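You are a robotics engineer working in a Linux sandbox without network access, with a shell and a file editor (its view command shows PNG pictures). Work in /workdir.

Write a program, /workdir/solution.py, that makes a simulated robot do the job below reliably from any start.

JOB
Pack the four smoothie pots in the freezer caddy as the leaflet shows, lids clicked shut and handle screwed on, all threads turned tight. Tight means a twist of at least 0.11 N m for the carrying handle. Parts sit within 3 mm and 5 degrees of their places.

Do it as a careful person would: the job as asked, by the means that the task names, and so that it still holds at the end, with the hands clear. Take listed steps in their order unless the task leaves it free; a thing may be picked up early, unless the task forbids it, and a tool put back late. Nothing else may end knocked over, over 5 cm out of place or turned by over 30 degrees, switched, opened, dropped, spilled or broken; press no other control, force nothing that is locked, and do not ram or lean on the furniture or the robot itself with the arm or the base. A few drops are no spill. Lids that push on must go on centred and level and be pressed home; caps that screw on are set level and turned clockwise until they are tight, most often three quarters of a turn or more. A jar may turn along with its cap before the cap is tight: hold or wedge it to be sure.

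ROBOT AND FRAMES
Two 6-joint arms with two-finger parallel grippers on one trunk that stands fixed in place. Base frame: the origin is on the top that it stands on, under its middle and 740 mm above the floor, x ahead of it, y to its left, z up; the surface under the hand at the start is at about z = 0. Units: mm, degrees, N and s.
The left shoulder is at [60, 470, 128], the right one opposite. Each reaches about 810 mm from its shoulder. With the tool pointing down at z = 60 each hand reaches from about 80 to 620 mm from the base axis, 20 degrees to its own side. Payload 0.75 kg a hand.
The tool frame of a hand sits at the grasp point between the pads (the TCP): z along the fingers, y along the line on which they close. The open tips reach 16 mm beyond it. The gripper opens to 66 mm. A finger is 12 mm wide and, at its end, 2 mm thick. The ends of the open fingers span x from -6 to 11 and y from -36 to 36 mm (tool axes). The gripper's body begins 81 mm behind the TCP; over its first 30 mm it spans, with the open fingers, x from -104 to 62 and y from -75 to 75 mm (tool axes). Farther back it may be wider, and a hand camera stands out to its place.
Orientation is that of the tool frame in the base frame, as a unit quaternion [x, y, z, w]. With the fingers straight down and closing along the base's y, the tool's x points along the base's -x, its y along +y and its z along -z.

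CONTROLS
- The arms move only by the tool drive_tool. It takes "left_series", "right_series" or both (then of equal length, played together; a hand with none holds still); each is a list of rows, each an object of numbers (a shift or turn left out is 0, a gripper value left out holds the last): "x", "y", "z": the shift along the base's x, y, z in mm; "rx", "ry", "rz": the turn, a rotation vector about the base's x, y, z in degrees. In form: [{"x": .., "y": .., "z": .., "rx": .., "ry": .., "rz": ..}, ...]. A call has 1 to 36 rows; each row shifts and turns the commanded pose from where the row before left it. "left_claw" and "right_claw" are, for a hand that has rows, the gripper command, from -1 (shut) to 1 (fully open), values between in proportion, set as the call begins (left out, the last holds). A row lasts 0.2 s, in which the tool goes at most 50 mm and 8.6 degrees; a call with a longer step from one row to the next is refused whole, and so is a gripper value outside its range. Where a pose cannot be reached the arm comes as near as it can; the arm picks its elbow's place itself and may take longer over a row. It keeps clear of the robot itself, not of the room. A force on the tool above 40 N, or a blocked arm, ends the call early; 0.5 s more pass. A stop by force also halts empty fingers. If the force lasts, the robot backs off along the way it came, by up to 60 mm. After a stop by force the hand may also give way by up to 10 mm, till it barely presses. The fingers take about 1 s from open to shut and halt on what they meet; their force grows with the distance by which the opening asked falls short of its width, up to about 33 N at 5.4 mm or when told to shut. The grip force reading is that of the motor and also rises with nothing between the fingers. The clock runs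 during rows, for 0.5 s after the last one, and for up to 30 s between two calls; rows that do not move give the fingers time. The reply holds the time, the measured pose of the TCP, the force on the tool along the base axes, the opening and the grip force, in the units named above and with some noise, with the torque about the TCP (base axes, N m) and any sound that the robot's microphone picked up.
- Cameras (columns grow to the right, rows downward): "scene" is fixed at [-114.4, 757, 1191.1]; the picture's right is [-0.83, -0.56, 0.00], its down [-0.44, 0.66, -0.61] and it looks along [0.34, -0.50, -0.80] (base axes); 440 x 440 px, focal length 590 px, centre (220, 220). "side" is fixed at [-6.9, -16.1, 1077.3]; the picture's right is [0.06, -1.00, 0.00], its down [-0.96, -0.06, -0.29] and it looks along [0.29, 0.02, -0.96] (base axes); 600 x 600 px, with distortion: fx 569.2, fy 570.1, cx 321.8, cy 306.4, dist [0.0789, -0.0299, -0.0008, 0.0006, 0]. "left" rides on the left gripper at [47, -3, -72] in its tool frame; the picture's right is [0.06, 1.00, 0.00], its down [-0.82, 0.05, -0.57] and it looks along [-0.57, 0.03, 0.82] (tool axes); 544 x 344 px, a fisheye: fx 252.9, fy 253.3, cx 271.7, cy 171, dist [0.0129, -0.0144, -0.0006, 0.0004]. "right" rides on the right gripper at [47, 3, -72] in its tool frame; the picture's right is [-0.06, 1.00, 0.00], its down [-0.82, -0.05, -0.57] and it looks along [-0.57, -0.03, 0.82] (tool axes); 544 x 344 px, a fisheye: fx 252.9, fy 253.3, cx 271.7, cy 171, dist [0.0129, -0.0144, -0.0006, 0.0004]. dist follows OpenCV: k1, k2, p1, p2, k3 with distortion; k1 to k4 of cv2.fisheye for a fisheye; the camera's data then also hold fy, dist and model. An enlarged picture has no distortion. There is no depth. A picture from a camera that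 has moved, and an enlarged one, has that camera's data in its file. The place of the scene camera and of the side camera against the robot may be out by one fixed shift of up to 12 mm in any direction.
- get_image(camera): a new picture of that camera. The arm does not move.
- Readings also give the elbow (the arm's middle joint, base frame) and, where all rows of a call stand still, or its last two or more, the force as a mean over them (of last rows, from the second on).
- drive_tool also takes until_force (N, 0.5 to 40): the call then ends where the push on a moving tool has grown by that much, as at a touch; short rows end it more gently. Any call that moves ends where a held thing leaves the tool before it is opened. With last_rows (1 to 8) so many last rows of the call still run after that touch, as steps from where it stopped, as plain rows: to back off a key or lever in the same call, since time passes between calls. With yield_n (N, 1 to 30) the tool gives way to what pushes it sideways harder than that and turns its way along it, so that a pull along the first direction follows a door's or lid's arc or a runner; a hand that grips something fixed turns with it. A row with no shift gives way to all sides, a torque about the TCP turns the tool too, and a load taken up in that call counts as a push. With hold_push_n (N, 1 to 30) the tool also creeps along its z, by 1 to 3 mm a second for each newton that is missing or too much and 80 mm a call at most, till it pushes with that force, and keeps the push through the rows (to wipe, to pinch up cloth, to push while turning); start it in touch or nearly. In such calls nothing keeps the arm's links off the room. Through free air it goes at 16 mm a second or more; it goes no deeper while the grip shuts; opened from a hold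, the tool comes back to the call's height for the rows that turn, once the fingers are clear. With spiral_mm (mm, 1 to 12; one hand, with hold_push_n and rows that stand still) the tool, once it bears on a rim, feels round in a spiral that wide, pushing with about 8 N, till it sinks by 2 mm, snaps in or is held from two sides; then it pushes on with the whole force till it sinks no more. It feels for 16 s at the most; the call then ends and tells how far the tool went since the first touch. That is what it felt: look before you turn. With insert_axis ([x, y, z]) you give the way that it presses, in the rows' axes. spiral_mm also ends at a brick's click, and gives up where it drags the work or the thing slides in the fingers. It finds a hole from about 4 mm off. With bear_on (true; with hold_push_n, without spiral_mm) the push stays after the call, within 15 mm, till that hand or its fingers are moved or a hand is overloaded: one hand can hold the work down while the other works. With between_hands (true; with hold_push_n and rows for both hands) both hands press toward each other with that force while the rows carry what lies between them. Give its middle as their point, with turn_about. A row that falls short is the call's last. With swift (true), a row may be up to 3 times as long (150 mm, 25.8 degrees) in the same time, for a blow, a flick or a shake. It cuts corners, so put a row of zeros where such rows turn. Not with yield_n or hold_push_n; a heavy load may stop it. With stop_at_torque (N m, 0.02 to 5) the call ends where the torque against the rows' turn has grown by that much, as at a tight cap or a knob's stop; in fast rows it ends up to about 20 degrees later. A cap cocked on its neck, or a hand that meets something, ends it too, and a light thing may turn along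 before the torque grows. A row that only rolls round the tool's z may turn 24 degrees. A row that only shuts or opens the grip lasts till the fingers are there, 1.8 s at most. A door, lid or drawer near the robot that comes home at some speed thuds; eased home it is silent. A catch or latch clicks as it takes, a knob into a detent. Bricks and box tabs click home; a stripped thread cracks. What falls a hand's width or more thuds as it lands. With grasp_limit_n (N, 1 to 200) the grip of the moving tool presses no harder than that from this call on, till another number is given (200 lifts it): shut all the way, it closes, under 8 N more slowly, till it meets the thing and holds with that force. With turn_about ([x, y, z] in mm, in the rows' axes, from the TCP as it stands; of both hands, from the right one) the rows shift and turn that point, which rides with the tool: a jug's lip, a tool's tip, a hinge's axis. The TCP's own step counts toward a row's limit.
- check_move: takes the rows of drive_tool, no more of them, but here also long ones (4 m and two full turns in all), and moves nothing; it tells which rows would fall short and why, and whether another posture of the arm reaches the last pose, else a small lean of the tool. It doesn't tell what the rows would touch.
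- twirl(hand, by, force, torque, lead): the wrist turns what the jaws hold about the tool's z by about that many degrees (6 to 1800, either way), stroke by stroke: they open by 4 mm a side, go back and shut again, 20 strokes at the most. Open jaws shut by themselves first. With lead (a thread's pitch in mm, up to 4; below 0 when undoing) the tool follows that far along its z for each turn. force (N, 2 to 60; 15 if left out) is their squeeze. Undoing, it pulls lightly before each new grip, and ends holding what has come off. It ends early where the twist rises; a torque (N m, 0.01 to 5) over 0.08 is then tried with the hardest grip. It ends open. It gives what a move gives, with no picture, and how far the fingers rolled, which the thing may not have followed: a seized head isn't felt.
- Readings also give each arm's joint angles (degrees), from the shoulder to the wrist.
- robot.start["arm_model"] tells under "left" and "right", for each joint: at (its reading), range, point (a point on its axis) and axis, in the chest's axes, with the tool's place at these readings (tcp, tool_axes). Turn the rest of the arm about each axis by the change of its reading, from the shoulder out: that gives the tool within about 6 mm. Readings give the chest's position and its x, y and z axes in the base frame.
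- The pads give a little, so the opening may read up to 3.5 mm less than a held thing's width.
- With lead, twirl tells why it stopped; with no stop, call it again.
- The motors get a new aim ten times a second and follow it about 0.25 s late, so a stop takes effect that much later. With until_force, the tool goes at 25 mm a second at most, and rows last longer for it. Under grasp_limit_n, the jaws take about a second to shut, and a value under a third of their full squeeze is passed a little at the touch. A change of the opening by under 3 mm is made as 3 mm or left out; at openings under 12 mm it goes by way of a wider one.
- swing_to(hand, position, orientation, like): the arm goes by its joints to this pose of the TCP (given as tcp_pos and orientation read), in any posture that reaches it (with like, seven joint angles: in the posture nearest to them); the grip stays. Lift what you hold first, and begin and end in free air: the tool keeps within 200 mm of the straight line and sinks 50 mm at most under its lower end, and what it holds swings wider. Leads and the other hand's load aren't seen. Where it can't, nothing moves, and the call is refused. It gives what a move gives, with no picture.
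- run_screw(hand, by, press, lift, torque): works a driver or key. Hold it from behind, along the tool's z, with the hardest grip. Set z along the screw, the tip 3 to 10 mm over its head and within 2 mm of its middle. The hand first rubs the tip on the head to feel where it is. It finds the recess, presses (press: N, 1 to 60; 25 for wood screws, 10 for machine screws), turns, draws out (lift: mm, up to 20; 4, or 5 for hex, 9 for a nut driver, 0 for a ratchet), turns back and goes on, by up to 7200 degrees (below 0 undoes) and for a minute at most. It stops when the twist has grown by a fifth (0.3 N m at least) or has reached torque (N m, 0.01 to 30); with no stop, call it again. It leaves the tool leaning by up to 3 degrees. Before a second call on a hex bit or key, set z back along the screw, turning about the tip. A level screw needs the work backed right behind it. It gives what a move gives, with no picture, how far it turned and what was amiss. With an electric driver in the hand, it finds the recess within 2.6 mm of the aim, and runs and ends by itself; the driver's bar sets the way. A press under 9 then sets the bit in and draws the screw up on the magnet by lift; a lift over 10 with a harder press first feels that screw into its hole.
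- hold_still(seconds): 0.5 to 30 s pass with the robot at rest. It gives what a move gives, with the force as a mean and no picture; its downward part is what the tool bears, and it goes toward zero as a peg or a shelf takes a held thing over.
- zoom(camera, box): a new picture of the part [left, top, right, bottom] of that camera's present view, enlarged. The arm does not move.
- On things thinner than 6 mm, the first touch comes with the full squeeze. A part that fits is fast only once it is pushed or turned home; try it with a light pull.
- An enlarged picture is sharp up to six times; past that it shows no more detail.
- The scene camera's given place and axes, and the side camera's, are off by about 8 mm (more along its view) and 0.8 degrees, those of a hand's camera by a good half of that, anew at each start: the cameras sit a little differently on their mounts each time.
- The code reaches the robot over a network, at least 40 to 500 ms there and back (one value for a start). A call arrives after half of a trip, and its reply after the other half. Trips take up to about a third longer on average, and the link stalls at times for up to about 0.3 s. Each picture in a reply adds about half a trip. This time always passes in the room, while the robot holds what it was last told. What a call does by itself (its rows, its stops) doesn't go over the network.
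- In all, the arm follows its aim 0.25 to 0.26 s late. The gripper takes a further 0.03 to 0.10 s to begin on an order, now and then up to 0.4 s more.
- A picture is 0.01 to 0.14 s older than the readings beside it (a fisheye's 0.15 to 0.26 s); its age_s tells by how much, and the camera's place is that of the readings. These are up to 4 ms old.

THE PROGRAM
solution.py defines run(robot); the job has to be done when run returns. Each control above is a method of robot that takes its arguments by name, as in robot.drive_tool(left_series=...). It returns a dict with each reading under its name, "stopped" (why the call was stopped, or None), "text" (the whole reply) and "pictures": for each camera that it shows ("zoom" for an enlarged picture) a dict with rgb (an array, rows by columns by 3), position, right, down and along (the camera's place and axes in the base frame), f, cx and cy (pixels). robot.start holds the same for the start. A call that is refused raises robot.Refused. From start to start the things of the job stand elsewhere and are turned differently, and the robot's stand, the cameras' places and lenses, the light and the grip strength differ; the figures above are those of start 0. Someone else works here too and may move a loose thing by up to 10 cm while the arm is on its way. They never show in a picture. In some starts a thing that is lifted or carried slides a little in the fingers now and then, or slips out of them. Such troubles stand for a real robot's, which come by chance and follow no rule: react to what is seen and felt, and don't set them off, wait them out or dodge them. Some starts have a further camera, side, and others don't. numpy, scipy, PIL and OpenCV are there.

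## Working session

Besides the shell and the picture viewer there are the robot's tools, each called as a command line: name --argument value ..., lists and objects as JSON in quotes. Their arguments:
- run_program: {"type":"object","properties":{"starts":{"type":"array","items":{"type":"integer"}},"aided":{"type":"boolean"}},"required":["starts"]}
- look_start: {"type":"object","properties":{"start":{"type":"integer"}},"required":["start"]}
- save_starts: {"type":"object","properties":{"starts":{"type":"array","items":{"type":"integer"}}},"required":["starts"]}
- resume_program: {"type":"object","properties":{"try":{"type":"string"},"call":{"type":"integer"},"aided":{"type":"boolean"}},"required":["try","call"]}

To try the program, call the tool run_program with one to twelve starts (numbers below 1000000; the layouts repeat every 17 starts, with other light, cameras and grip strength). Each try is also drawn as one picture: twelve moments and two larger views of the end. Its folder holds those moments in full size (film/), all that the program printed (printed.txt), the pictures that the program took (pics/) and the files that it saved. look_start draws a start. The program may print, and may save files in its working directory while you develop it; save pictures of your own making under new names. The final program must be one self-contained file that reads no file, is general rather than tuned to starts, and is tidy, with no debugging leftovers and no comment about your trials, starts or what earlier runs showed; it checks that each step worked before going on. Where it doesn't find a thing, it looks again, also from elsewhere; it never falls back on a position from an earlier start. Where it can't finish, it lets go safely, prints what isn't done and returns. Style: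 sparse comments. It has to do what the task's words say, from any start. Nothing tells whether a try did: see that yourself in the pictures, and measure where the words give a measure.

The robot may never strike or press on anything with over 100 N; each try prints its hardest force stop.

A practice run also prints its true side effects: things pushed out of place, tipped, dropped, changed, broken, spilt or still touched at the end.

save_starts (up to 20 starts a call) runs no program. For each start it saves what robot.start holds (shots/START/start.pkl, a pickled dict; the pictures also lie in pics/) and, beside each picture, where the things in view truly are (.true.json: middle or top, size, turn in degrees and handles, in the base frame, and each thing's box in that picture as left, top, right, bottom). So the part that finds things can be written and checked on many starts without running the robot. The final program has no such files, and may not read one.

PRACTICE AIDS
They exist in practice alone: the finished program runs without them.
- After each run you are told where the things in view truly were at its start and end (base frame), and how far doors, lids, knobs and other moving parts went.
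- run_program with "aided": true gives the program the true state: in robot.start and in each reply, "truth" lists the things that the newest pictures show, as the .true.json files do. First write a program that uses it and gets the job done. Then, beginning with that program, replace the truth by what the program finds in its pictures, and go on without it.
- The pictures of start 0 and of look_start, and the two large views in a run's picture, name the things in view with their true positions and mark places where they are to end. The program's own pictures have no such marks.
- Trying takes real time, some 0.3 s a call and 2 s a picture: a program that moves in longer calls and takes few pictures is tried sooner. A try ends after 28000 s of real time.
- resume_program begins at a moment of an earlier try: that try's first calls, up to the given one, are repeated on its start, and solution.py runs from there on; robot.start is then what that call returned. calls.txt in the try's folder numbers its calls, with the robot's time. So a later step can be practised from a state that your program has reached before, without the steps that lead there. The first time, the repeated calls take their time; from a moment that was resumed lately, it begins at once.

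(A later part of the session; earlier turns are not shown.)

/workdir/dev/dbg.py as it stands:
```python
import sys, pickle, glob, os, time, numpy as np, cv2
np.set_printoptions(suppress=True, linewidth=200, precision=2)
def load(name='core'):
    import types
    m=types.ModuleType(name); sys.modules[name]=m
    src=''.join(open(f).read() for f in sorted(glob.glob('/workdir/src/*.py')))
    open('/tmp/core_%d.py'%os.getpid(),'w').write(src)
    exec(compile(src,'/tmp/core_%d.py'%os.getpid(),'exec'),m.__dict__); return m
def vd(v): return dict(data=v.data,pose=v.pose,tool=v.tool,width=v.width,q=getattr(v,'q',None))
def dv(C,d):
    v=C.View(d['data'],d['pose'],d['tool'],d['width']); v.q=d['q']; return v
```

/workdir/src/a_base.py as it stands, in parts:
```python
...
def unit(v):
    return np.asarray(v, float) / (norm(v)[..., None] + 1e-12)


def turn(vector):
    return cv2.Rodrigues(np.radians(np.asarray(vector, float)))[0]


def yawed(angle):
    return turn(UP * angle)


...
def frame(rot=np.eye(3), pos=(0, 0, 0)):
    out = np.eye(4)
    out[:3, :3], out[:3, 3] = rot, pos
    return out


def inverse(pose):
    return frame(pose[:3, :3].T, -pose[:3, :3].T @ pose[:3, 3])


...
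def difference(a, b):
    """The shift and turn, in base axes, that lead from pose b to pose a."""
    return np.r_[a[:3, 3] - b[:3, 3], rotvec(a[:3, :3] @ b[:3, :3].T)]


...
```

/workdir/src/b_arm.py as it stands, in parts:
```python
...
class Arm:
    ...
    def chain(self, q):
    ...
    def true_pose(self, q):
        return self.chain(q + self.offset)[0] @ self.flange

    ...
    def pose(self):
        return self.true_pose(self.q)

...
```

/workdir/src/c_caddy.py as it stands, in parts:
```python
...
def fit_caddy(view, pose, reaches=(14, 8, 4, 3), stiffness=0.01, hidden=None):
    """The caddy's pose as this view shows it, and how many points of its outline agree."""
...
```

run_program --starts '[1,2,3,4,6,9,13,15,16]' --aided true

```text
start 1: the program ran to its end; ended at 110 s after 66 calls; force stops 0; side effects: none; picture: runs/008_start1/film.png
truly, at the start (base frame, mm): freezer caddy middle [358.0, -32.0, 24.0], turned -88.0 degrees; freezer pot middle [460.0, 249.0, 39.0], turned 92.0 degrees; frozen spinach block middle [342.0, -249.0, 19.0], turned -4.0 degrees; banana chunk middle [237.0, -264.0, 20.0], turned -149.0 degrees; freezer pot middle [417.0, 172.0, 39.0], turned -93.0 degrees; frozen carrot block middle [408.0, -186.0, 19.0], turned -58.0 degrees; mango cube middle [245.0, -214.0, 19.0], turned -138.0 degrees; freezer pot middle [263.0, 214.0, 39.0], turned 47.0 degrees; frozen raspberry block middle [267.0, -329.0, 19.0], turned 127.0 degrees; hulled strawberry middle [350.0, -365.0, 22.0], turned -90.0 degrees; freezer pot middle [350.0, 130.0, 39.0], turned -90.0 degrees; frozen blueberry block middle [428.0, -291.0, 19.0], turned -76.0 degrees; kiwi chunk middle [304.0, -393.0, 17.0], turned -105.0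 degrees; pot lid middle [350.0, 310.0, 14.0], turned -90.0 degrees; pot lid middle [207.0, 376.0, 10.0], turned 52.0 degrees; pot lid middle [140.0, 188.0, 6.0], turned -111.0 degrees
truly, at the end (base frame, mm): freezer caddy middle [358.0, -32.0, 24.0], turned -88.0 degrees; freezer pot middle [460.0, 249.0, 39.0], turned 92.0 degrees; frozen spinach block middle [342.0, -249.0, 19.0], turned -4.0 degrees; banana chunk middle [237.0, -264.0, 20.0], turned -149.0 degrees; freezer pot middle [417.0, 172.0, 39.0], turned -93.0 degrees; frozen carrot block middle [408.0, -186.0, 19.0], turned -58.0 degrees; mango cube middle [245.0, -214.0, 19.0], turned -138.0 degrees; freezer pot middle [263.0, 214.0, 39.0], turned 47.0 degrees; frozen raspberry block middle [267.0, -329.0, 19.0], turned 127.0 degrees; hulled strawberry middle [350.0, -365.0, 22.0], turned -90.0 degrees; freezer pot middle [350.0, 130.0, 39.0], turned -90.0 degrees; frozen blueberry block middle [428.0, -291.0, 19.0], turned -76.0 degrees; kiwi chunk middle [304.0, -393.0, 17.0], turned -105.0 degrees; pot lid middle [350.0, 310.0, 14.0], turned -90.0 degrees; pot lid middle [207.0, 376.0, 10.0], turned 52.0 degrees; pot lid middle [140.0, 188.0, 6.0], turned -111.0 degrees

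start 2: the program ran to its end; ended at 113 s after 66 calls; force stops 0; side effects: none; picture: runs/008_start2/film.png
truly, at the start (base frame, mm): freezer caddy middle [322.0, 50.0, 24.0], turned 5.0 degrees; freezer pot middle [480.0, 345.0, 39.0], turned -22.0 degrees; frozen spinach block middle [426.0, -192.0, 19.0], turned 58.0 degrees; banana chunk middle [327.0, -281.0, 20.0], turned -23.0 degrees; freezer pot middle [275.0, 330.0, 39.0], turned 111.0 degrees; frozen carrot block middle [479.0, -96.0, 17.0], turned -60.0 degrees; mango cube middle [275.0, -115.0, 19.0], turned -90.0 degrees; freezer pot middle [350.0, 320.0, 39.0], turned -90.0 degrees; frozen raspberry block middle [449.0, -258.0, 19.0], turned 100.0 degrees; hulled strawberry middle [374.0, -284.0, 22.0], turned -9.0 degrees; freezer pot middle [350.0, 230.0, 39.0], turned -90.0 degrees; frozen blueberry block middle [241.0, -269.0, 19.0], turned 83.0 degrees; kiwi chunk middle [349.0, -204.0, 17.0], turned -91.0 degrees; pot lid middle [384.0, 403.0, 14.0], turned -109.0 degrees; pot lid middle [231.0, 487.0, 6.0], turned -66.0 degrees; pot lid middle [73.0, 309.0, 6.0], turned -51.0 degrees
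truly, at the end (base frame, mm): freezer caddy middle [322.0, 50.0, 24.0], turned 5.0 degrees; freezer pot middle [480.0, 345.0, 39.0], turned -22.0 degrees; frozen spinach block middle [426.0, -192.0, 19.0], turned 58.0 degrees; banana chunk middle [327.0, -281.0, 20.0], turned -23.0 degrees; freezer pot middle [275.0, 330.0, 39.0], turned 111.0 degrees; frozen carrot block middle [479.0, -96.0, 17.0], turned -60.0 degrees; mango cube middle [275.0, -115.0, 19.0], turned -90.0 degrees; freezer pot middle [350.0, 320.0, 39.0], turned -90.0 degrees; frozen raspberry block middle [449.0, -258.0, 19.0], turned 100.0 degrees; hulled strawberry middle [374.0, -284.0, 22.0], turned -9.0 degrees; freezer pot middle [350.0, 230.0, 39.0], turned -90.0 degrees; frozen blueberry block middle [241.0, -269.0, 19.0], turned 83.0 degrees; kiwi chunk middle [349.0, -204.0, 17.0], turned -91.0 degrees; pot lid middle [384.0, 403.0, 14.0], turned -109.0 degrees; pot lid middle [231.0, 487.0, 6.0], turned -66.0 degrees; pot lid middle [73.0, 309.0, 6.0], turned -51.0 degrees

start 3: the program ran to its end; ended at 111 s after 66 calls; force stops 0; side effects: none; picture: runs/008_start3/film.png
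truly, at the start (base frame, mm): freezer caddy middle [348.0, 46.0, 24.0], turned -90.0 degrees; freezer pot middle [481.0, 326.0, 39.0], turned -93.0 degrees; frozen spinach block middle [423.0, -117.0, 19.0], turned 66.0 degrees; banana chunk middle [337.0, -297.0, 20.0], turned -170.0 degrees; freezer pot middle [440.0, 230.0, 39.0], turned -90.0 degrees; frozen carrot block middle [263.0, -315.0, 18.0], turned -126.0 degrees; mango cube middle [119.0, -86.0, 11.0], turned 70.0 degrees; freezer pot middle [350.0, 320.0, 39.0], turned -90.0 degrees; frozen raspberry block middle [275.0, -190.0, 19.0], turned -90.0 degrees; hulled strawberry middle [218.0, -185.0, 17.0], turned 169.0 degrees; freezer pot middle [350.0, 230.0, 39.0], turned -90.0 degrees; frozen blueberry block middle [417.0, -303.0, 19.0], turned 86.0 degrees; kiwi chunk middle [336.0, -118.0, 17.0], turned 172.0 degrees; pot lid middle [350.0, 410.0, 14.0], turned -90.0 degrees; pot lid middle [240.0, 441.0, 14.0], turned 153.0 degrees; pot lid middle [260.0, 320.0, 14.0], turned -90.0 degrees
truly, at the end (base frame, mm): freezer caddy middle [348.0, 46.0, 24.0], turned -90.0 degrees; freezer pot middle [481.0, 326.0, 39.0], turned -93.0 degrees; frozen spinach block middle [423.0, -117.0, 19.0], turned 66.0 degrees; banana chunk middle [337.0, -297.0, 20.0], turned -170.0 degrees; freezer pot middle [440.0, 230.0, 39.0], turned -90.0 degrees; frozen carrot block middle [263.0, -315.0, 18.0], turned -126.0 degrees; mango cube middle [119.0, -86.0, 11.0], turned 70.0 degrees; freezer pot middle [350.0, 320.0, 39.0], turned -90.0 degrees; frozen raspberry block middle [275.0, -190.0, 19.0], turned -90.0 degrees; hulled strawberry middle [218.0, -185.0, 17.0], turned 169.0 degrees; freezer pot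 middle [350.0, 230.0, 39.0], turned -90.0 degrees; frozen blueberry block middle [417.0, -303.0, 19.0], turned 86.0 degrees; kiwi chunk middle [336.0, -118.0, 17.0], turned 172.0 degrees; pot lid middle [350.0, 410.0, 14.0], turned -90.0 degrees; pot lid middle [240.0, 441.0, 14.0], turned 153.0 degrees; pot lid middle [260.0, 320.0, 14.0], turned -90.0 degrees

start 4: the program ran to its end; ended at 108 s after 66 calls; force stops 0; side effects: none; picture: runs/008_start4/film.png
truly, at the start (base frame, mm): freezer caddy middle [348.0, 15.0, 24.0], turned -4.0 degrees; freezer pot middle [411.0, 297.0, 39.0], turned 166.0 degrees; frozen spinach block middle [234.0, -350.0, 19.0], turned 39.0 degrees; banana chunk middle [353.0, -224.0, 20.0], turned 101.0 degrees; freezer pot middle [390.0, 180.0, 39.0], turned -90.0 degrees; frozen carrot block middle [427.0, -261.0, 17.0], turned 173.0 degrees; mango cube middle [170.0, -166.0, 16.0], turned -144.0 degrees; freezer pot middle [316.0, 252.0, 39.0], turned 5.0 degrees; frozen raspberry block middle [170.0, -243.0, 16.0], turned 98.0 degrees; hulled strawberry middle [350.0, -274.0, 22.0], turned 66.0 degrees; freezer pot middle [300.0, 180.0, 39.0], turned -90.0 degrees; frozen blueberry block middle [409.0, -368.0, 17.0], turned -78.0 degrees; kiwi chunk middle [277.0, -183.0, 17.0], turned 156.0 degrees; pot lid middle [300.0, 360.0, 14.0], turned -90.0 degrees; pot lid middle [18.0, 254.0, 6.0], turned 15.0 degrees; pot lid middle [210.0, 270.0, 14.0], turned -90.0 degrees
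truly, at the end (base frame, mm): freezer caddy middle [348.0, 15.0, 24.0], turned -4.0 degrees; freezer pot middle [411.0, 297.0, 39.0], turned 166.0 degrees; frozen spinach block middle [234.0, -350.0, 19.0], turned 39.0 degrees; banana chunk middle [353.0, -224.0, 20.0], turned 101.0 degrees; freezer pot middle [390.0, 180.0, 39.0], turned -90.0 degrees; frozen carrot block middle [427.0, -261.0, 17.0], turned 173.0 degrees; mango cube middle [170.0, -166.0, 16.0], turned -144.0 degrees; freezer pot middle [316.0, 252.0, 39.0], turned 5.0 degrees; frozen raspberry block middle [170.0, -243.0, 16.0], turned 98.0 degrees; hulled strawberry middle [350.0, -274.0, 22.0], turned 66.0 degrees; freezer pot middle [300.0, 180.0, 39.0], turned -90.0 degrees; frozen blueberry block middle [409.0, -368.0, 17.0], turned -78.0 degrees; kiwi chunk middle [277.0, -183.0, 17.0], turned 156.0 degrees; pot lid middle [300.0, 360.0, 14.0], turned -90.0 degrees; pot lid middle [18.0, 254.0, 6.0], turned 15.0 degrees; pot lid middle [210.0, 270.0, 14.0], turned -90.0 degrees

start 6: the program ran to its end; ended at 105 s after 66 calls; force stops 0; side effects: none; picture: runs/008_start6/film.png
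truly, at the start (base frame, mm): freezer caddy middle [354.0, -44.0, 24.0], turned -84.0 degrees; freezer pot middle [473.0, 164.0, 39.0], turned -91.0 degrees; frozen spinach block middle [224.0, -384.0, 17.0], turned -98.0 degrees; banana chunk middle [499.0, -345.0, 14.0], turned -91.0 degrees; freezer pot middle [264.0, 215.0, 39.0], turned 143.0 degrees; frozen carrot block middle [404.0, -386.0, 19.0], turned 50.0 degrees; mango cube middle [200.0, -221.0, 11.0], turned -136.0 degrees; freezer pot middle [350.0, 220.0, 39.0], turned -90.0 degrees; frozen raspberry block middle [274.0, -264.0, 19.0], turned -44.0 degrees; hulled strawberry middle [297.0, -354.0, 22.0], turned -23.0 degrees; freezer pot middle [374.0, 116.0, 39.0], turned 51.0 degrees; frozen blueberry block middle [477.0, -417.0, 16.0], turned 68.0 degrees; kiwi chunk middle [371.0, -301.0, 17.0], turned 21.0 degrees; pot lid middle [350.0, 310.0, 14.0], turned -90.0 degrees; pot lid middle [253.0, 399.0, 6.0], turned -144.0 degrees; pot lid middle [134.0, 179.0, 6.0], turned 79.0 degrees
truly, at the end (base frame, mm): freezer caddy middle [354.0, -44.0, 24.0], turned -84.0 degrees; freezer pot middle [473.0, 164.0, 39.0], turned -91.0 degrees; frozen spinach block middle [224.0, -384.0, 17.0], turned -98.0 degrees; banana chunk middle [499.0, -345.0, 14.0], turned -91.0 degrees; freezer pot middle [264.0, 215.0, 39.0], turned 143.0 degrees; frozen carrot block middle [404.0, -386.0, 19.0], turned 50.0 degrees; mango cube middle [200.0, -221.0, 11.0], turned -136.0 degrees; freezer pot middle [350.0, 220.0, 39.0], turned -90.0 degrees; frozen raspberry block middle [274.0, -264.0, 19.0], turned -44.0 degrees; hulled strawberry middle [297.0, -354.0, 22.0], turned -23.0 degrees; freezer pot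 middle [374.0, 116.0, 39.0], turned 51.0 degrees; frozen blueberry block middle [477.0, -417.0, 16.0], turned 68.0 degrees; kiwi chunk middle [371.0, -301.0, 17.0], turned 21.0 degrees; pot lid middle [350.0, 310.0, 14.0], turned -90.0 degrees; pot lid middle [253.0, 399.0, 6.0], turned -144.0 degrees; pot lid middle [134.0, 179.0, 6.0], turned 79.0 degrees

start 9: the program ran to its end; ended at 111 s after 66 calls; force stops 0; side effects: none; picture: runs/008_start9/film.png
truly, at the start (base frame, mm): freezer caddy middle [208.0, 11.0, 24.0], turned -179.0 degrees; freezer pot middle [434.0, 281.0, 39.0], turned -136.0 degrees; frozen spinach block middle [230.0, -299.0, 19.0], turned -15.0 degrees; banana chunk middle [385.0, -224.0, 20.0], turned -121.0 degrees; freezer pot middle [390.0, 180.0, 39.0], turned -90.0 degrees; frozen carrot block middle [398.0, -110.0, 16.0], turned -13.0 degrees; mango cube middle [155.0, -175.0, 11.0], turned -49.0 degrees; freezer pot middle [300.0, 270.0, 39.0], turned -90.0 degrees; frozen raspberry block middle [290.0, -231.0, 19.0], turned 109.0 degrees; hulled strawberry middle [317.0, -399.0, 10.0], turned -159.0 degrees; freezer pot middle [300.0, 180.0, 39.0], turned -90.0 degrees; frozen blueberry block middle [300.0, -139.0, 19.0], turned -141.0 degrees; kiwi chunk middle [211.0, -199.0, 17.0], turned -76.0 degrees; pot lid middle [325.0, 379.0, 14.0], turned -4.0 degrees; pot lid middle [47.0, 318.0, 6.0], turned 146.0 degrees; pot lid middle [210.0, 270.0, 14.0], turned -90.0 degrees
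truly, at the end (base frame, mm): freezer caddy middle [208.0, 11.0, 24.0], turned -179.0 degrees; freezer pot middle [434.0, 281.0, 39.0], turned -136.0 degrees; frozen spinach block middle [230.0, -299.0, 19.0], turned -15.0 degrees; banana chunk middle [385.0, -224.0, 20.0], turned -121.0 degrees; freezer pot middle [390.0, 180.0, 39.0], turned -90.0 degrees; frozen carrot block middle [398.0, -110.0, 16.0], turned -13.0 degrees; mango cube middle [155.0, -175.0, 11.0], turned -49.0 degrees; freezer pot middle [300.0, 270.0, 39.0], turned -90.0 degrees; frozen raspberry block middle [290.0, -231.0, 19.0], turned 109.0 degrees; hulled strawberry middle [317.0, -399.0, 10.0], turned -159.0 degrees; freezer pot middle [300.0, 180.0, 39.0], turned -90.0 degrees; frozen blueberry block middle [300.0, -139.0, 19.0], turned -141.0 degrees; kiwi chunk middle [211.0, -199.0, 17.0], turned -76.0 degrees; pot lid middle [325.0, 379.0, 14.0], turned -4.0 degrees; pot lid middle [47.0, 318.0, 6.0], turned 146.0 degrees; pot lid middle [210.0, 270.0, 14.0], turned -90.0 degrees

start 13: the program ran to its end; ended at 102 s after 66 calls; force stops 0; side effects: none; picture: runs/008_start13/film.png
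truly, at the start (base frame, mm): freezer caddy middle [351.0, -44.0, 24.0], turned -85.0 degrees; freezer pot middle [482.0, 224.0, 39.0], turned -41.0 degrees; frozen spinach block middle [272.0, -415.0, 18.0], turned -125.0 degrees; banana chunk middle [201.0, -348.0, 14.0], turned -95.0 degrees; freezer pot middle [440.0, 130.0, 39.0], turned -90.0 degrees; frozen carrot block middle [438.0, -190.0, 19.0], turned -173.0 degrees; mango cube middle [200.0, -215.0, 11.0], turned -40.0 degrees; freezer pot middle [383.0, 203.0, 39.0], turned 7.0 degrees; frozen raspberry block middle [256.0, -267.0, 19.0], turned 7.0 degrees; hulled strawberry middle [293.0, -349.0, 22.0], turned 122.0 degrees; freezer pot middle [457.0, 348.0, 39.0], turned 68.0 degrees; frozen blueberry block middle [357.0, -275.0, 19.0], turned 85.0 degrees; kiwi chunk middle [453.0, -293.0, 17.0], turned -163.0 degrees; pot lid middle [360.0, 122.0, 14.0], turned 114.0 degrees; pot lid middle [204.0, 390.0, 6.0], turned -86.0 degrees; pot lid middle [87.0, 186.0, 6.0], turned 179.0 degrees
truly, at the end (base frame, mm): freezer caddy middle [351.0, -44.0, 24.0], turned -85.0 degrees; freezer pot middle [482.0, 224.0, 39.0], turned -41.0 degrees; frozen spinach block middle [272.0, -415.0, 18.0], turned -125.0 degrees; banana chunk middle [201.0, -348.0, 14.0], turned -95.0 degrees; freezer pot middle [440.0, 130.0, 39.0], turned -90.0 degrees; frozen carrot block middle [438.0, -190.0, 19.0], turned -173.0 degrees; mango cube middle [200.0, -215.0, 11.0], turned -40.0 degrees; freezer pot middle [383.0, 203.0, 39.0], turned 7.0 degrees; frozen raspberry block middle [256.0, -267.0, 19.0], turned 7.0 degrees; hulled strawberry middle [293.0, -349.0, 22.0], turned 122.0 degrees; freezer pot middle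 [457.0, 348.0, 39.0], turned 68.0 degrees; frozen blueberry block middle [357.0, -275.0, 19.0], turned 85.0 degrees; kiwi chunk middle [453.0, -293.0, 17.0], turned -163.0 degrees; pot lid middle [360.0, 122.0, 14.0], turned 114.0 degrees; pot lid middle [204.0, 390.0, 6.0], turned -86.0 degrees; pot lid middle [87.0, 186.0, 6.0], turned 179.0 degrees

start 15: the program ran to its end; ended at 135 s after 66 calls; force stops 0; side effects: none; picture: runs/008_start15/film.png
truly, at the start (base frame, mm): freezer caddy middle [296.0, 1.0, 24.0], turned -88.0 degrees; freezer pot middle [449.0, 276.0, 36.0], turned -130.0 degrees; frozen spinach block middle [300.0, -240.0, 19.0], turned -90.0 degrees; banana chunk middle [201.0, -345.0, 20.0], turned 28.0 degrees; freezer pot middle [378.0, 167.0, 39.0], turned -151.0 degrees; frozen carrot block middle [403.0, -153.0, 19.0], turned 44.0 degrees; mango cube middle [165.0, -169.0, 15.0], turned -149.0 degrees; freezer pot middle [329.0, 280.0, 39.0], turned -117.0 degrees; frozen raspberry block middle [172.0, -222.0, 17.0], turned 40.0 degrees; hulled strawberry middle [399.0, -262.0, 22.0], turned -16.0 degrees; freezer pot middle [300.0, 180.0, 39.0], turned -90.0 degrees; frozen blueberry block middle [364.0, -366.0, 17.0], turned -172.0 degrees; kiwi chunk middle [282.0, -177.0, 17.0], turned 109.0 degrees; pot lid middle [221.0, 408.0, 14.0], turned 125.0 degrees; pot lid middle [1.0, 325.0, 6.0], turned 124.0 degrees; pot lid middle [103.0, 253.0, 6.0], turned -165.0 degrees
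truly, at the end (base frame, mm): freezer caddy middle [296.0, 1.0, 24.0], turned -88.0 degrees; freezer pot middle [449.0, 276.0, 36.0], turned -130.0 degrees; frozen spinach block middle [300.0, -240.0, 19.0], turned -90.0 degrees; banana chunk middle [201.0, -345.0, 20.0], turned 28.0 degrees; freezer pot middle [378.0, 167.0, 39.0], turned -151.0 degrees; frozen carrot block middle [403.0, -153.0, 19.0], turned 44.0 degrees; mango cube middle [165.0, -169.0, 15.0], turned -149.0 degrees; freezer pot middle [329.0, 280.0, 39.0], turned -117.0 degrees; frozen raspberry block middle [172.0, -222.0, 17.0], turned 40.0 degrees; hulled strawberry middle [399.0, -262.0, 22.0], turned -16.0 degrees; freezer pot middle [300.0, 180.0, 39.0], turned -90.0 degrees; frozen blueberry block middle [364.0, -366.0, 17.0], turned -172.0 degrees; kiwi chunk middle [282.0, -177.0, 17.0], turned 109.0 degrees; pot lid middle [221.0, 408.0, 14.0], turned 125.0 degrees; pot lid middle [1.0, 325.0, 6.0], turned 124.0 degrees; pot lid middle [103.0, 253.0, 6.0], turned -165.0 degrees

start 16: the program ran to its end; ended at 105 s after 66 calls; force stops 0; side effects: none; picture: runs/008_start16/film.png
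truly, at the start (base frame, mm): freezer caddy middle [344.0, 53.0, 24.0], turned -86.0 degrees; freezer pot middle [498.0, 315.0, 37.0], turned -167.0 degrees; frozen spinach block middle [253.0, -253.0, 19.0], turned -21.0 degrees; banana chunk middle [300.0, -322.0, 16.0], turned -108.0 degrees; freezer pot middle [440.0, 230.0, 39.0], turned -90.0 degrees; frozen carrot block middle [365.0, -111.0, 19.0], turned -165.0 degrees; mango cube middle [275.0, -115.0, 19.0], turned -90.0 degrees; freezer pot middle [350.0, 320.0, 39.0], turned -90.0 degrees; frozen raspberry block middle [376.0, -179.0, 19.0], turned -139.0 degrees; hulled strawberry middle [325.0, -261.0, 22.0], turned 145.0 degrees; freezer pot middle [350.0, 230.0, 39.0], turned -90.0 degrees; frozen blueberry block middle [390.0, -319.0, 17.0], turned -179.0 degrees; kiwi chunk middle [433.0, -186.0, 17.0], turned -179.0 degrees; pot lid middle [361.0, 435.0, 14.0], turned -27.0 degrees; pot lid middle [236.0, 446.0, 13.0], turned 114.0 degrees; pot lid middle [241.0, 319.0, 14.0], turned -78.0 degrees
truly, at the end (base frame, mm): freezer caddy middle [344.0, 53.0, 24.0], turned -86.0 degrees; freezer pot middle [498.0, 315.0, 37.0], turned -167.0 degrees; frozen spinach block middle [253.0, -253.0, 19.0], turned -21.0 degrees; banana chunk middle [300.0, -322.0, 16.0], turned -108.0 degrees; freezer pot middle [440.0, 230.0, 39.0], turned -90.0 degrees; frozen carrot block middle [365.0, -111.0, 19.0], turned -165.0 degrees; mango cube middle [275.0, -115.0, 19.0], turned -90.0 degrees; freezer pot middle [350.0, 320.0, 39.0], turned -90.0 degrees; frozen raspberry block middle [376.0, -179.0, 19.0], turned -139.0 degrees; hulled strawberry middle [325.0, -261.0, 22.0], turned 145.0 degrees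; freezer pot middle [350.0, 230.0, 39.0], turned -90.0 degrees; frozen blueberry block middle [390.0, -319.0, 17.0], turned -179.0 degrees; kiwi chunk middle [433.0, -186.0, 17.0], turned -179.0 degrees; pot lid middle [361.0, 435.0, 14.0], turned -27.0 degrees; pot lid middle [236.0, 446.0, 13.0], turned 114.0 degrees; pot lid middle [241.0, 319.0, 14.0], turned -78.0 degrees
```

View /workdir/dev/m1.png

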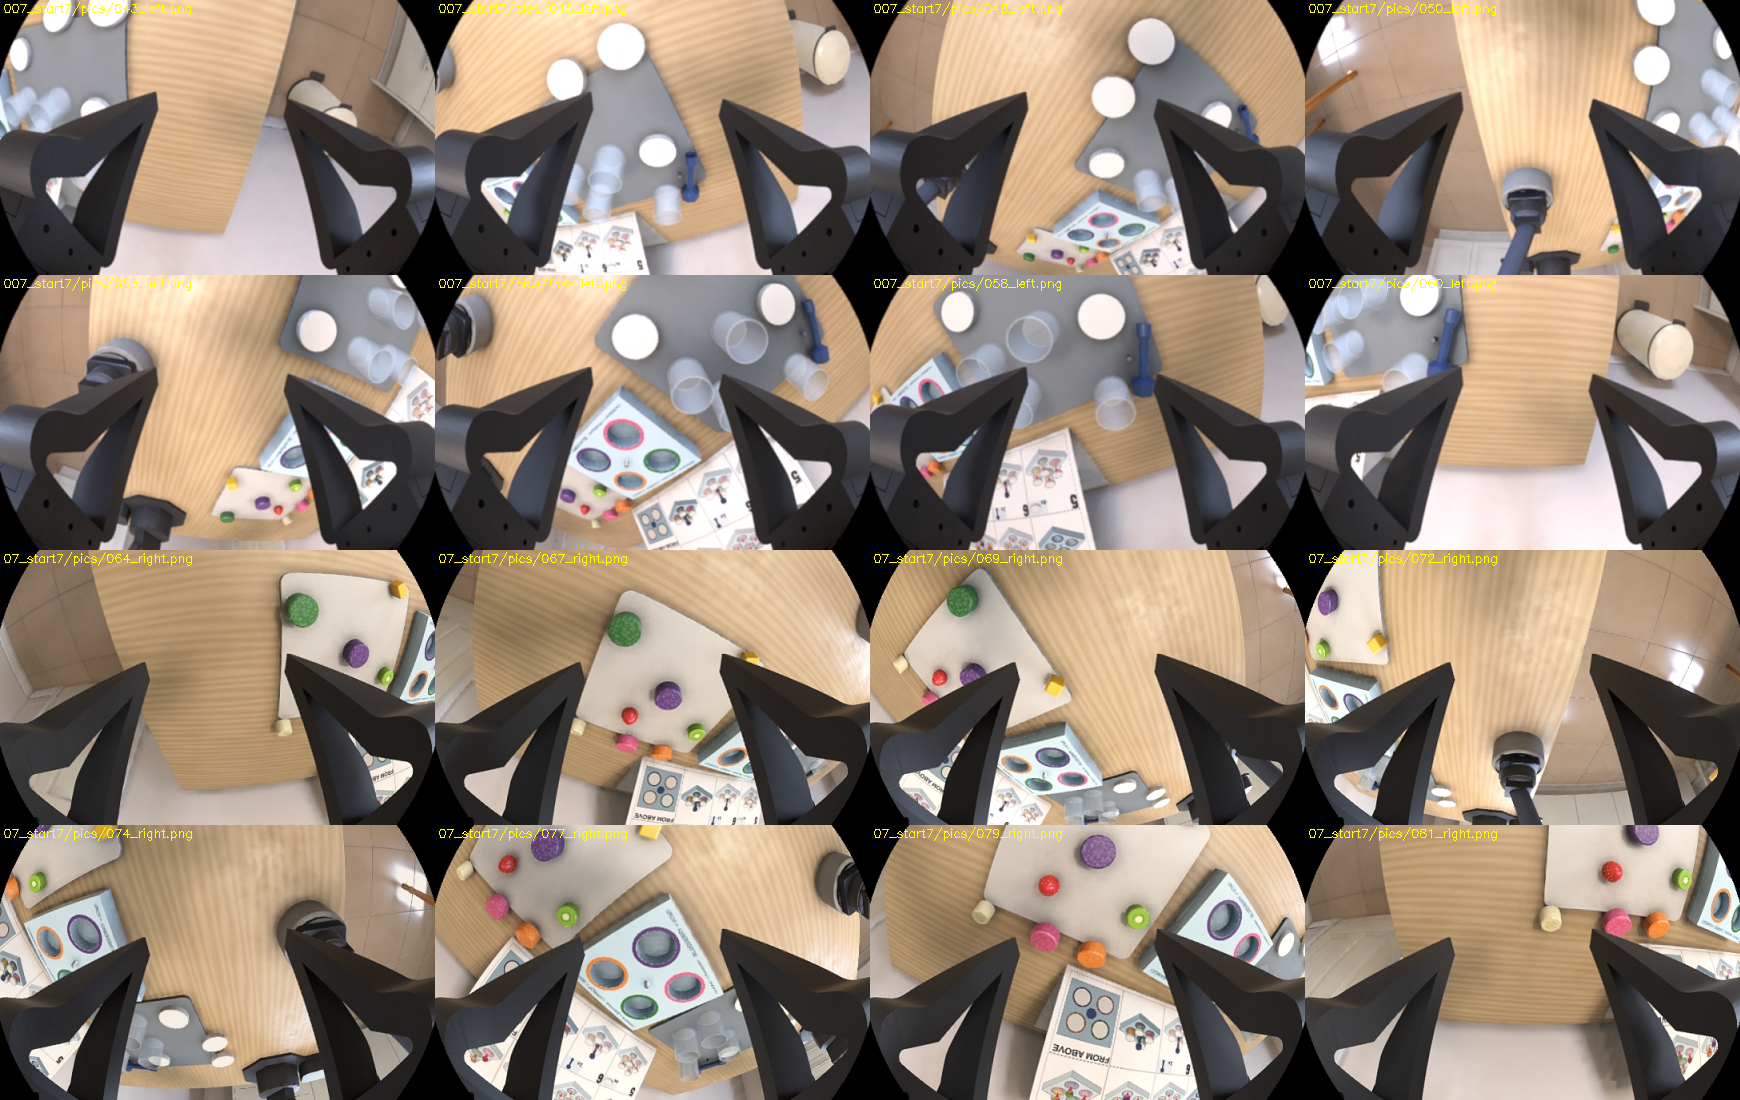

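```bash
cd /workdir; for d in runs/008_*; do echo $d; grep -E '^(spot|tips|skip)' $d/out.txt | tr '\n' ' '; echo; grep -E '^cal' $d/out.txt | tail -1; done
cat > dev/fric.py <<'EOF'
import sys; sys.path.insert(0,'/workdir/dev')
from dbg import *
C=load()
class R: pass
rows=[]
for fn in sys.argv[1:]:
    D=pickle.load(open(fn,'rb')); r=R(); r.start=D['start']; A={s:C.Arm(r,s) for s in('left','right')}
    for side,q0,goal,q,aim,h,trim in D['moves']:
        a=A[side]; pose,pts,_=a.chain(q); out=C.unit(np.r_[pts[4,:2]-a.shoulder[:2],0])
        rows.append((fn+side,aim-q,h,abs(q-q0),[(pts[2]-a.shoulder)@out,(pts[4]-pts[2])@out,(pose[:3,3]-pts[4])@out],a.lag(q,h)))
key=np.array([r[0] for r in rows]); L,H,M,F,P=[np.array([r[i] for r in rows]) for i in range(1,6)]
for j in range(6):
    for h in(1,-1):
        m=(H[:,j]==h)&(M[:,j]>.5); X=np.c_[np.ones(m.sum()),F[m]/1000]; w=np.linalg.lstsq(X,L[m,j],rcond=None)[0]; res=L[m,j]-X@w
        within=np.concatenate([res[key[m]==k]-res[key[m]==k].mean() for k in set(key[m])])
        print(j,h,m.sum(),w,'rms',res.std().round(2),'within',within.std().round(2),'old',(L[m,j]-P[m,j]).mean().round(2),(L[m,j]-P[m,j]).std().round(2))
EOF
python3 dev/fric.py runs/00[78]_*/data.pkl
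```

```text
runs/008_start1
spot 0.77436674 [363.79 -56.97   8.53] -84.56636354965221 tips True [  0.46  -1.6  -11.8 ] tips True [ 0.11  8.15 -6.76] 
cal [350.92 -29.82   0.  ] -87.90409996443796 [0.68 2.01 0.78 0.45 1.23 1.5  0.52 0.63 0.63 0.71 1.22 1.09] [ 0.23 -0.01  0.23  0.24  1.18 -3.48] [ 0.94 -0.28  2.55 -0.71  0.14 -0.03]
runs/008_start13
spot 0.89084536 [364.99 -42.24   1.96] -85.61178746073296 tips True [-1.77  2.74 -5.68] tips True [-0.55  3.69 -7.16] 
cal [354.47 -46.7    0.  ] -85.29274568402003 [0.65 0.75 0.7  0.63 1.84 0.66 0.55 0.48 0.34 0.35 1.19 1.21] [ 0.33  0.11  0.06 -1.83 -0.61 -3.51] [ 1.37  0.02  2.9   0.21 -0.14 -0.03]
runs/008_start15
spot 0.85586715 [303.98   0.08  -3.15] -90.77128279496795 tips True [ 1.99 -0.32 -6.77] tips True [-5.13  0.32 -1.47] 
cal [298.81   0.7    0.  ] -87.5549988832846 [0.68 0.84 0.95 0.8  1.09 0.93 0.53 0.83 0.83 0.42 1.13 0.96] [-0.43  0.3  -0.04  0.96 -0.21 -0.53] [ 2.15 -0.03  1.85 -0.33  0.15 -0.  ]
runs/008_start16
spot 0.8055891 [349.74  68.82   8.89] -84.40742222956823 tips True [-14.02  -1.69  11.  ] tips True [-0.27  1.84 -3.47] 
cal [348.32  56.04   0.  ] -85.54338658092901 [0.67 0.8  0.48 0.54 1.37 0.76 0.95 0.88 0.88 0.48 1.43 1.32] [-0.01  0.45  0.24  1.2  -2.87 -2.19] [ 1.1  -0.05  0.53 -0.08 -0.26 -0.02]
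runs/008_start2
spot 0.88267374 [303.51  50.21   6.41] 6.428343824523177 tips True [-6.07  3.46  5.95] tips True [ 2.42 -0.94 -7.87] 
cal [319.66  50.93   0.  ] 4.958663368846303 [0.32 0.42 0.24 0.42 1.08 1.28 0.58 0.72 0.93 0.56 0.76 1.01] [-0.99  0.1   0.01  2.01  1.58 -0.36] [ 1.18  0.07  2.32 -0.13 -0.19 -0.  ]
runs/008_start3
spot 0.7833966 [354.36  26.1   10.7 ] -90.94445047126835 tips True [ 2.57 -4.06 -1.11] tips True [  6.32   2.69 -10.47] 
cal [344.15  47.13   0.  ] -89.18518035177274 [0.74 0.53 0.49 0.46 0.94 1.02 0.4  0.83 1.27 0.81 1.03 1.74] [-0.37  0.45  0.14  1.23  0.86  2.97] [ 1.7   0.04  1.36 -0.49 -0.52  0.02]
runs/008_start4
spot 0.81312966 [339.73  33.54  -5.97] -2.8373227661955034 tips True [-6.71  1.21 -4.41] tips True [-1.75  2.97  0.74] 
cal [352.78  14.16   0.  ] -4.821885092978773 [0.3  0.64 0.66 0.8  1.8  0.91 0.5  0.51 0.68 0.37 0.89 0.81] [-0.87 -0.11  0.49  1.11 -0.63 -0.69] [ 0.75  0.02  0.67 -0.25 -0.16 -0.01]
runs/008_start6
spot 0.8513041 [350.57 -23.57  -4.  ] -83.92681525686768 tips True [-7.22  0.82  3.43] tips True [-8.98 -3.34 12.61] 
cal [355.21 -49.64   0.  ] -85.12006940470859 [0.37 0.64 0.77 0.44 0.93 0.66 0.45 1.09 0.58 1.15 0.95 1.53] [-1.38  0.28  0.23  0.47  1.96  0.67] [ 1.49  0.21  2.35  0.69 -0.1   0.01]
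runs/008_start9
spot 0.85175353 [211.51  17.56  -3.45] -179.18904457954736 tips True [-1.55 -0.91 -2.7 ] tips True [-2.7  -0.92 -6.54] 
cal [209.09   8.17   0.  ] -179.7830637306704 [0.67 0.62 0.8  0.58 1.56 0.85 0.44 0.5  0.44 0.72 1.18 1.11] [ 0.47  0.4  -0.04 -2.95  0.93 -0.64] [ 0.69  0.12  1.92  0.32  0.03 -0.01]
0 1 151 [-1.73 -0.08  6.37  0.09] rms 0.22 within 0.21 old -0.02 0.22
0 -1 198 [-1.59  0.05  4.81  0.31] rms 0.21 within 0.19 old 0.05 0.21
1 1 102 [-11.61  -0.68  38.18   1.09] rms 0.21 within 0.18 old -0.11 0.22
1 -1 144 [ 0.58 -5.28 -7.05 -0.53] rms 0.24 within 0.21 old 0.28 0.25
2 1 152 [-1.75 -0.42  5.83 -0.15] rms 0.28 within 0.25 old -0.02 0.28
2 -1 103 [  9.79  -0.37 -34.96  -1.39] rms 0.33 within 0.27 old 0.08 0.33
3 1 71 [-3.02  0.11 10.37  2.82] rms 0.18 within 0.16 old -0.02 0.2
3 -1 67 [-5.21 -0.13 17.22 -2.71] rms 0.17 within 0.14 old 0.02 0.2
4 1 111 [-3.54 -0.04 12.32 -0.67] rms 0.22 within 0.2 old -0.01 0.23
4 -1 120 [ 1.4   0.14 -5.01 -2.33] rms 0.23 within 0.2 old 0.15 0.24
5 1 85 [ 1.59  0.82 -5.21  1.66] rms 0.22 within 0.2 old -0.02 0.26
5 -1 125 [-0.26 -0.39  0.61 -0.26] rms 0.29 within 0.26 old 0.05 0.29
```

```bash
cd /workdir; cat >> dev/fric.py <<'EOF'
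res=L-P
for j in range(6):
    for h in (1,-1): m=H[:,j]==h; res[m,j]-=res[m,j].mean()
ok=(key[1:]==key[:-1])
print('autocorr',[np.corrcoef(res[1:][ok,j],res[:-1][ok,j])[0,1].round(2) for j in range(6)])
print(np.corrcoef(res.T))
print(np.c_[res,H][:22])
EOF
python3 dev/fric.py runs/00[78]_*/data.pkl | tail -29
cat > dev/cal2.py <<'EOF'
import sys; sys.path.insert(0,'/workdir/dev')
from dbg import *
C=load(); globals().update({k:v for k,v in C.__dict__.items() if not k.startswith('__')})
class R: pass
S=[]
for fn in sys.argv[1:]:
    D=pickle.load(open(fn,'rb')); r=R(); r.start=D['start']; t=r.start['truth'][0]
    for s in('left','right'):
        a=Arm(r,s); a.mount=D['arms'][s]['mount']; obs=[]
        for side,d in D['cal']:
            if side==s:
                v=dv(C,d); g,n=fit_caddy(v,D['caddy']); obs.append((v.q,inverse(v.pose)@g))
        def f(v):
            a.offset=v[:6]; a.flange=frame(turn(v[9:12]),v[6:9]); cad=frame(yawed(t['yaw']+v[15]),np.r_[t['centre'][:2],0]+v[12:15])
            return np.r_[v/[.5,.5,.5,2,2,4,5,5,5,.5,.5,.5,.3,.3,3,.3],np.concatenate([difference(a.true_pose(q)@a.mount@g,cad)/[.4,.4,.4,.08,.08,.08] for q,g in obs])]
        x=least_squares(f,np.zeros(16)); print(fn[5:16],s[0],x.x[:6],x.x[6:9],x.x[9:12],x.x[14].round(1),np.abs(x.fun[16:]).max().round(1)); S.append(x.x)
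print(np.mean(S,0)); print(np.std(S,0))
EOF
python3 dev/cal2.py runs/00[78]_*/data.pkl
```

```text
autocorr [np.float64(0.07), np.float64(0.17), np.float64(0.19), np.float64(-0.03), np.float64(0.33), np.float64(-0.04)]
[[ 1.   -0.07  0.01 -0.37 -0.    0.77]
 [-0.07  1.   -0.52  0.06  0.18 -0.12]
 [ 0.01 -0.52  1.   -0.07 -0.68  0.03]
 [-0.37  0.06 -0.07  1.    0.12 -0.53]
 [-0.    0.18 -0.68  0.12  1.   -0.06]
 [ 0.77 -0.12  0.03 -0.53 -0.06  1.  ]]
[[ 0.03  0.04 -0.04 -0.11  0.07 -0.3  -1.   -1.    1.    0.   -1.   -1.  ]
 [-0.16  0.06  0.12  0.2  -0.02 -0.2  -1.   -1.    1.    0.   -1.   -1.  ]
 [ 0.26 -0.08 -0.16 -0.1  -0.21  0.26  1.    1.   -1.    0.   -1.   -1.  ]
 [-0.1   0.02 -0.24  0.05 -0.09 -0.17 -1.    1.   -1.    0.   -1.   -1.  ]
 [-0.21 -0.37  0.13 -0.02 -0.08  0.09  1.    1.   -1.   -1.    1.    1.  ]
 [ 0.04 -0.33 -0.08 -0.11  0.14 -0.16 -1.    1.   -1.    1.    1.   -1.  ]
 [-0.01 -0.48  0.78  0.08 -0.5   0.23  1.   -1.    1.   -1.   -1.    1.  ]
 [-0.06  0.13 -0.25 -0.31  0.2   0.04  1.   -1.    1.   -1.   -1.    1.  ]
 [-0.07  0.02 -0.1   0.05  0.26 -0.22 -1.   -1.    1.    1.   -1.   -1.  ]
 [ 0.22 -0.2   0.34 -0.13  0.13  0.13 -1.   -1.    1.   -1.    1.    1.  ]
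 [ 0.21 -0.46  0.68 -0.13 -0.41  0.13  1.    1.   -1.    1.   -1.   -1.  ]
 [ 0.    0.16 -0.2  -0.02  0.06 -0.06 -1.    1.   -1.    1.    1.   -1.  ]
 [ 0.   -0.29  0.43 -0.01 -0.2   0.32  1.   -1.    1.   -1.   -1.    1.  ]
 [-0.08  0.04 -0.25  0.22  0.08 -0.44 -1.   -1.    1.    1.   -1.   -1.  ]
 [-0.03  0.16 -0.48  0.15  0.44 -0.04 -1.   -1.    1.    1.   -1.   -1.  ]
 [-0.03  0.01 -0.26 -0.09  0.37 -0.15  1.   -1.    1.   -1.   -1.    1.  ]
 [ 0.71  0.15 -0.08 -0.1   0.14  0.39 -1.   -1.    1.    1.    1.   -1.  ]
 [-0.64  0.23  0.05  0.08 -0.03 -0.62 -1.   -1.    1.   -1.   -1.   -1.  ]
 [-0.3   0.36 -0.32  0.04 -0.52 -0.16  1.    1.    1.    1.   -1.   -1.  ]
 [-0.05 -0.14 -0.09  0.06  0.17  0.1   1.    1.   -1.    1.   -1.    1.  ]
 [ 0.02  0.94  0.22 -0.14 -0.25 -0.22  1.   -1.   -1.    1.    1.    1.  ]
 [ 0.47 -0.38  0.41 -0.02 -0.2   0.37 -1.    1.   -1.    1.    1.   -1.  ]]
007_start7/ l [ 0.59 -3.26  1.68 -6.47 -3.19  5.48] [10.13  5.99 10.79] [ 1.65 -1.92 -0.09] 20.5 117.3
007_start7/ r [-0.62 -0.52  0.63  1.81 -0.87  3.5 ] [1.93 0.5  1.35] [-0.17  0.03  0.05] 2.6 2.1
008_start1/ l [-0.28  0.62 -0.28 -1.96  2.74 -2.9 ] [-0.8   0.78  2.96] [0.19 0.36 0.05] -0.9 3.9
008_start1/ r [-0.5   0.01 -0.06  0.23  1.3  -3.47] [ 0.25 -0.66  2.68] [-0.75  0.25 -0.05] 1.6 2.1
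008_start13 l [-0.96  0.55 -0.02  3.72  0.45 -3.08] [-1.21  2.53 -3.67] [ 0.57 -0.48  0.05] 3.6 18.6
008_start13 r [ 0.8   0.03 -0.19 -1.82 -0.38 -3.38] [1.3  0.2  2.73] [ 0.25 -0.07 -0.05] 2.2 0.8
008_start15 l [-0.88 -0.41  0.3   2.46 -0.08  2.05] [ 1.82 -0.04  1.86] [ 0.16  0.09 -0.03] 1.2 1.8
008_start15 r [-0.15  0.1  -0.11  0.95 -0.05 -0.21] [2.47 0.27 2.13] [-0.26  0.21 -0.  ] 1.5 2.2
008_start16 l [-0.91  1.51 -0.64  1.95  1.07 -8.18] [-1.76  7.28  2.59] [ 2.71 -0.36  0.13] -6.4 43.0
008_start16 r [ 0.24 -0.13  0.62  1.15 -2.65 -1.84] [3.12 0.27 1.55] [ 0.03 -0.29 -0.03] 1.2 4.0
008_start2/ l [ 1.03  0.16  0.05 -2.91 -0.27 -0.06] [0.54 0.01 2.51] [-0.22 -0.02  0.  ] 1.9 2.2
008_start2/ r [-1.23 -0.05 -0.12  2.01  1.74 -0.37] [1.26 0.02 2.96] [-0.14 -0.1  -0.01] 1.5 1.1
008_start3/ l [-0.64  0.42 -0.32  0.2   2.17  1.14] [0.57 0.74 2.59] [ 0.17 -0.21 -0.02] 1.0 2.7
008_start3/ r [-0.72  0.39  0.03  1.19  0.9   3.31] [1.7  0.26 2.4 ] [-0.4  -0.46  0.05] 0.4 2.3
008_start4/ l [ 1.11 -0.23  0.66 -1.33 -2.5  -0.77] [ 2.86 -0.7   2.83] [-0.28  0.01  0.01] 1.1 3.3
008_start4/ r [-0.42 -0.41  0.57  1.13 -0.47 -0.72] [1.24 0.04 0.88] [-0.25 -0.13 -0.01] 1.8 0.9
008_start6/ l [ 0.91  0.08 -0.47 -0.79 -1.46  0.37] [6.91 0.1  6.43] [ 0.46  0.33 -0.01] -6.7 18.1
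008_start6/ r [-0.89  0.47 -0.28  0.47  2.1   0.8 ] [0.28 0.46 2.16] [0.75 0.03 0.01] 1.9 3.5
008_start9/ l [ 0.58 -0.2  -0.07 -0.   -1.17  0.02] [ 2.51 -0.45  1.87] [ 0.27  0.3  -0.  ] 2.0 2.1
008_start9/ r [ 0.7   0.53 -0.49 -2.96  1.15 -0.79] [ 0.11 -0.12  1.75] [ 0.27  0.1  -0.01] 1.9 2.2
[-0.11 -0.02  0.07 -0.05  0.03 -0.46  1.76  0.87  2.57  0.25 -0.12  0.    0.02 -0.06  1.7  -0.17]
[0.76 0.87 0.53 2.29 1.63 2.91 2.64 2.04 2.54 0.75 0.48 0.05 0.38 0.63 5.03 1.58]
```

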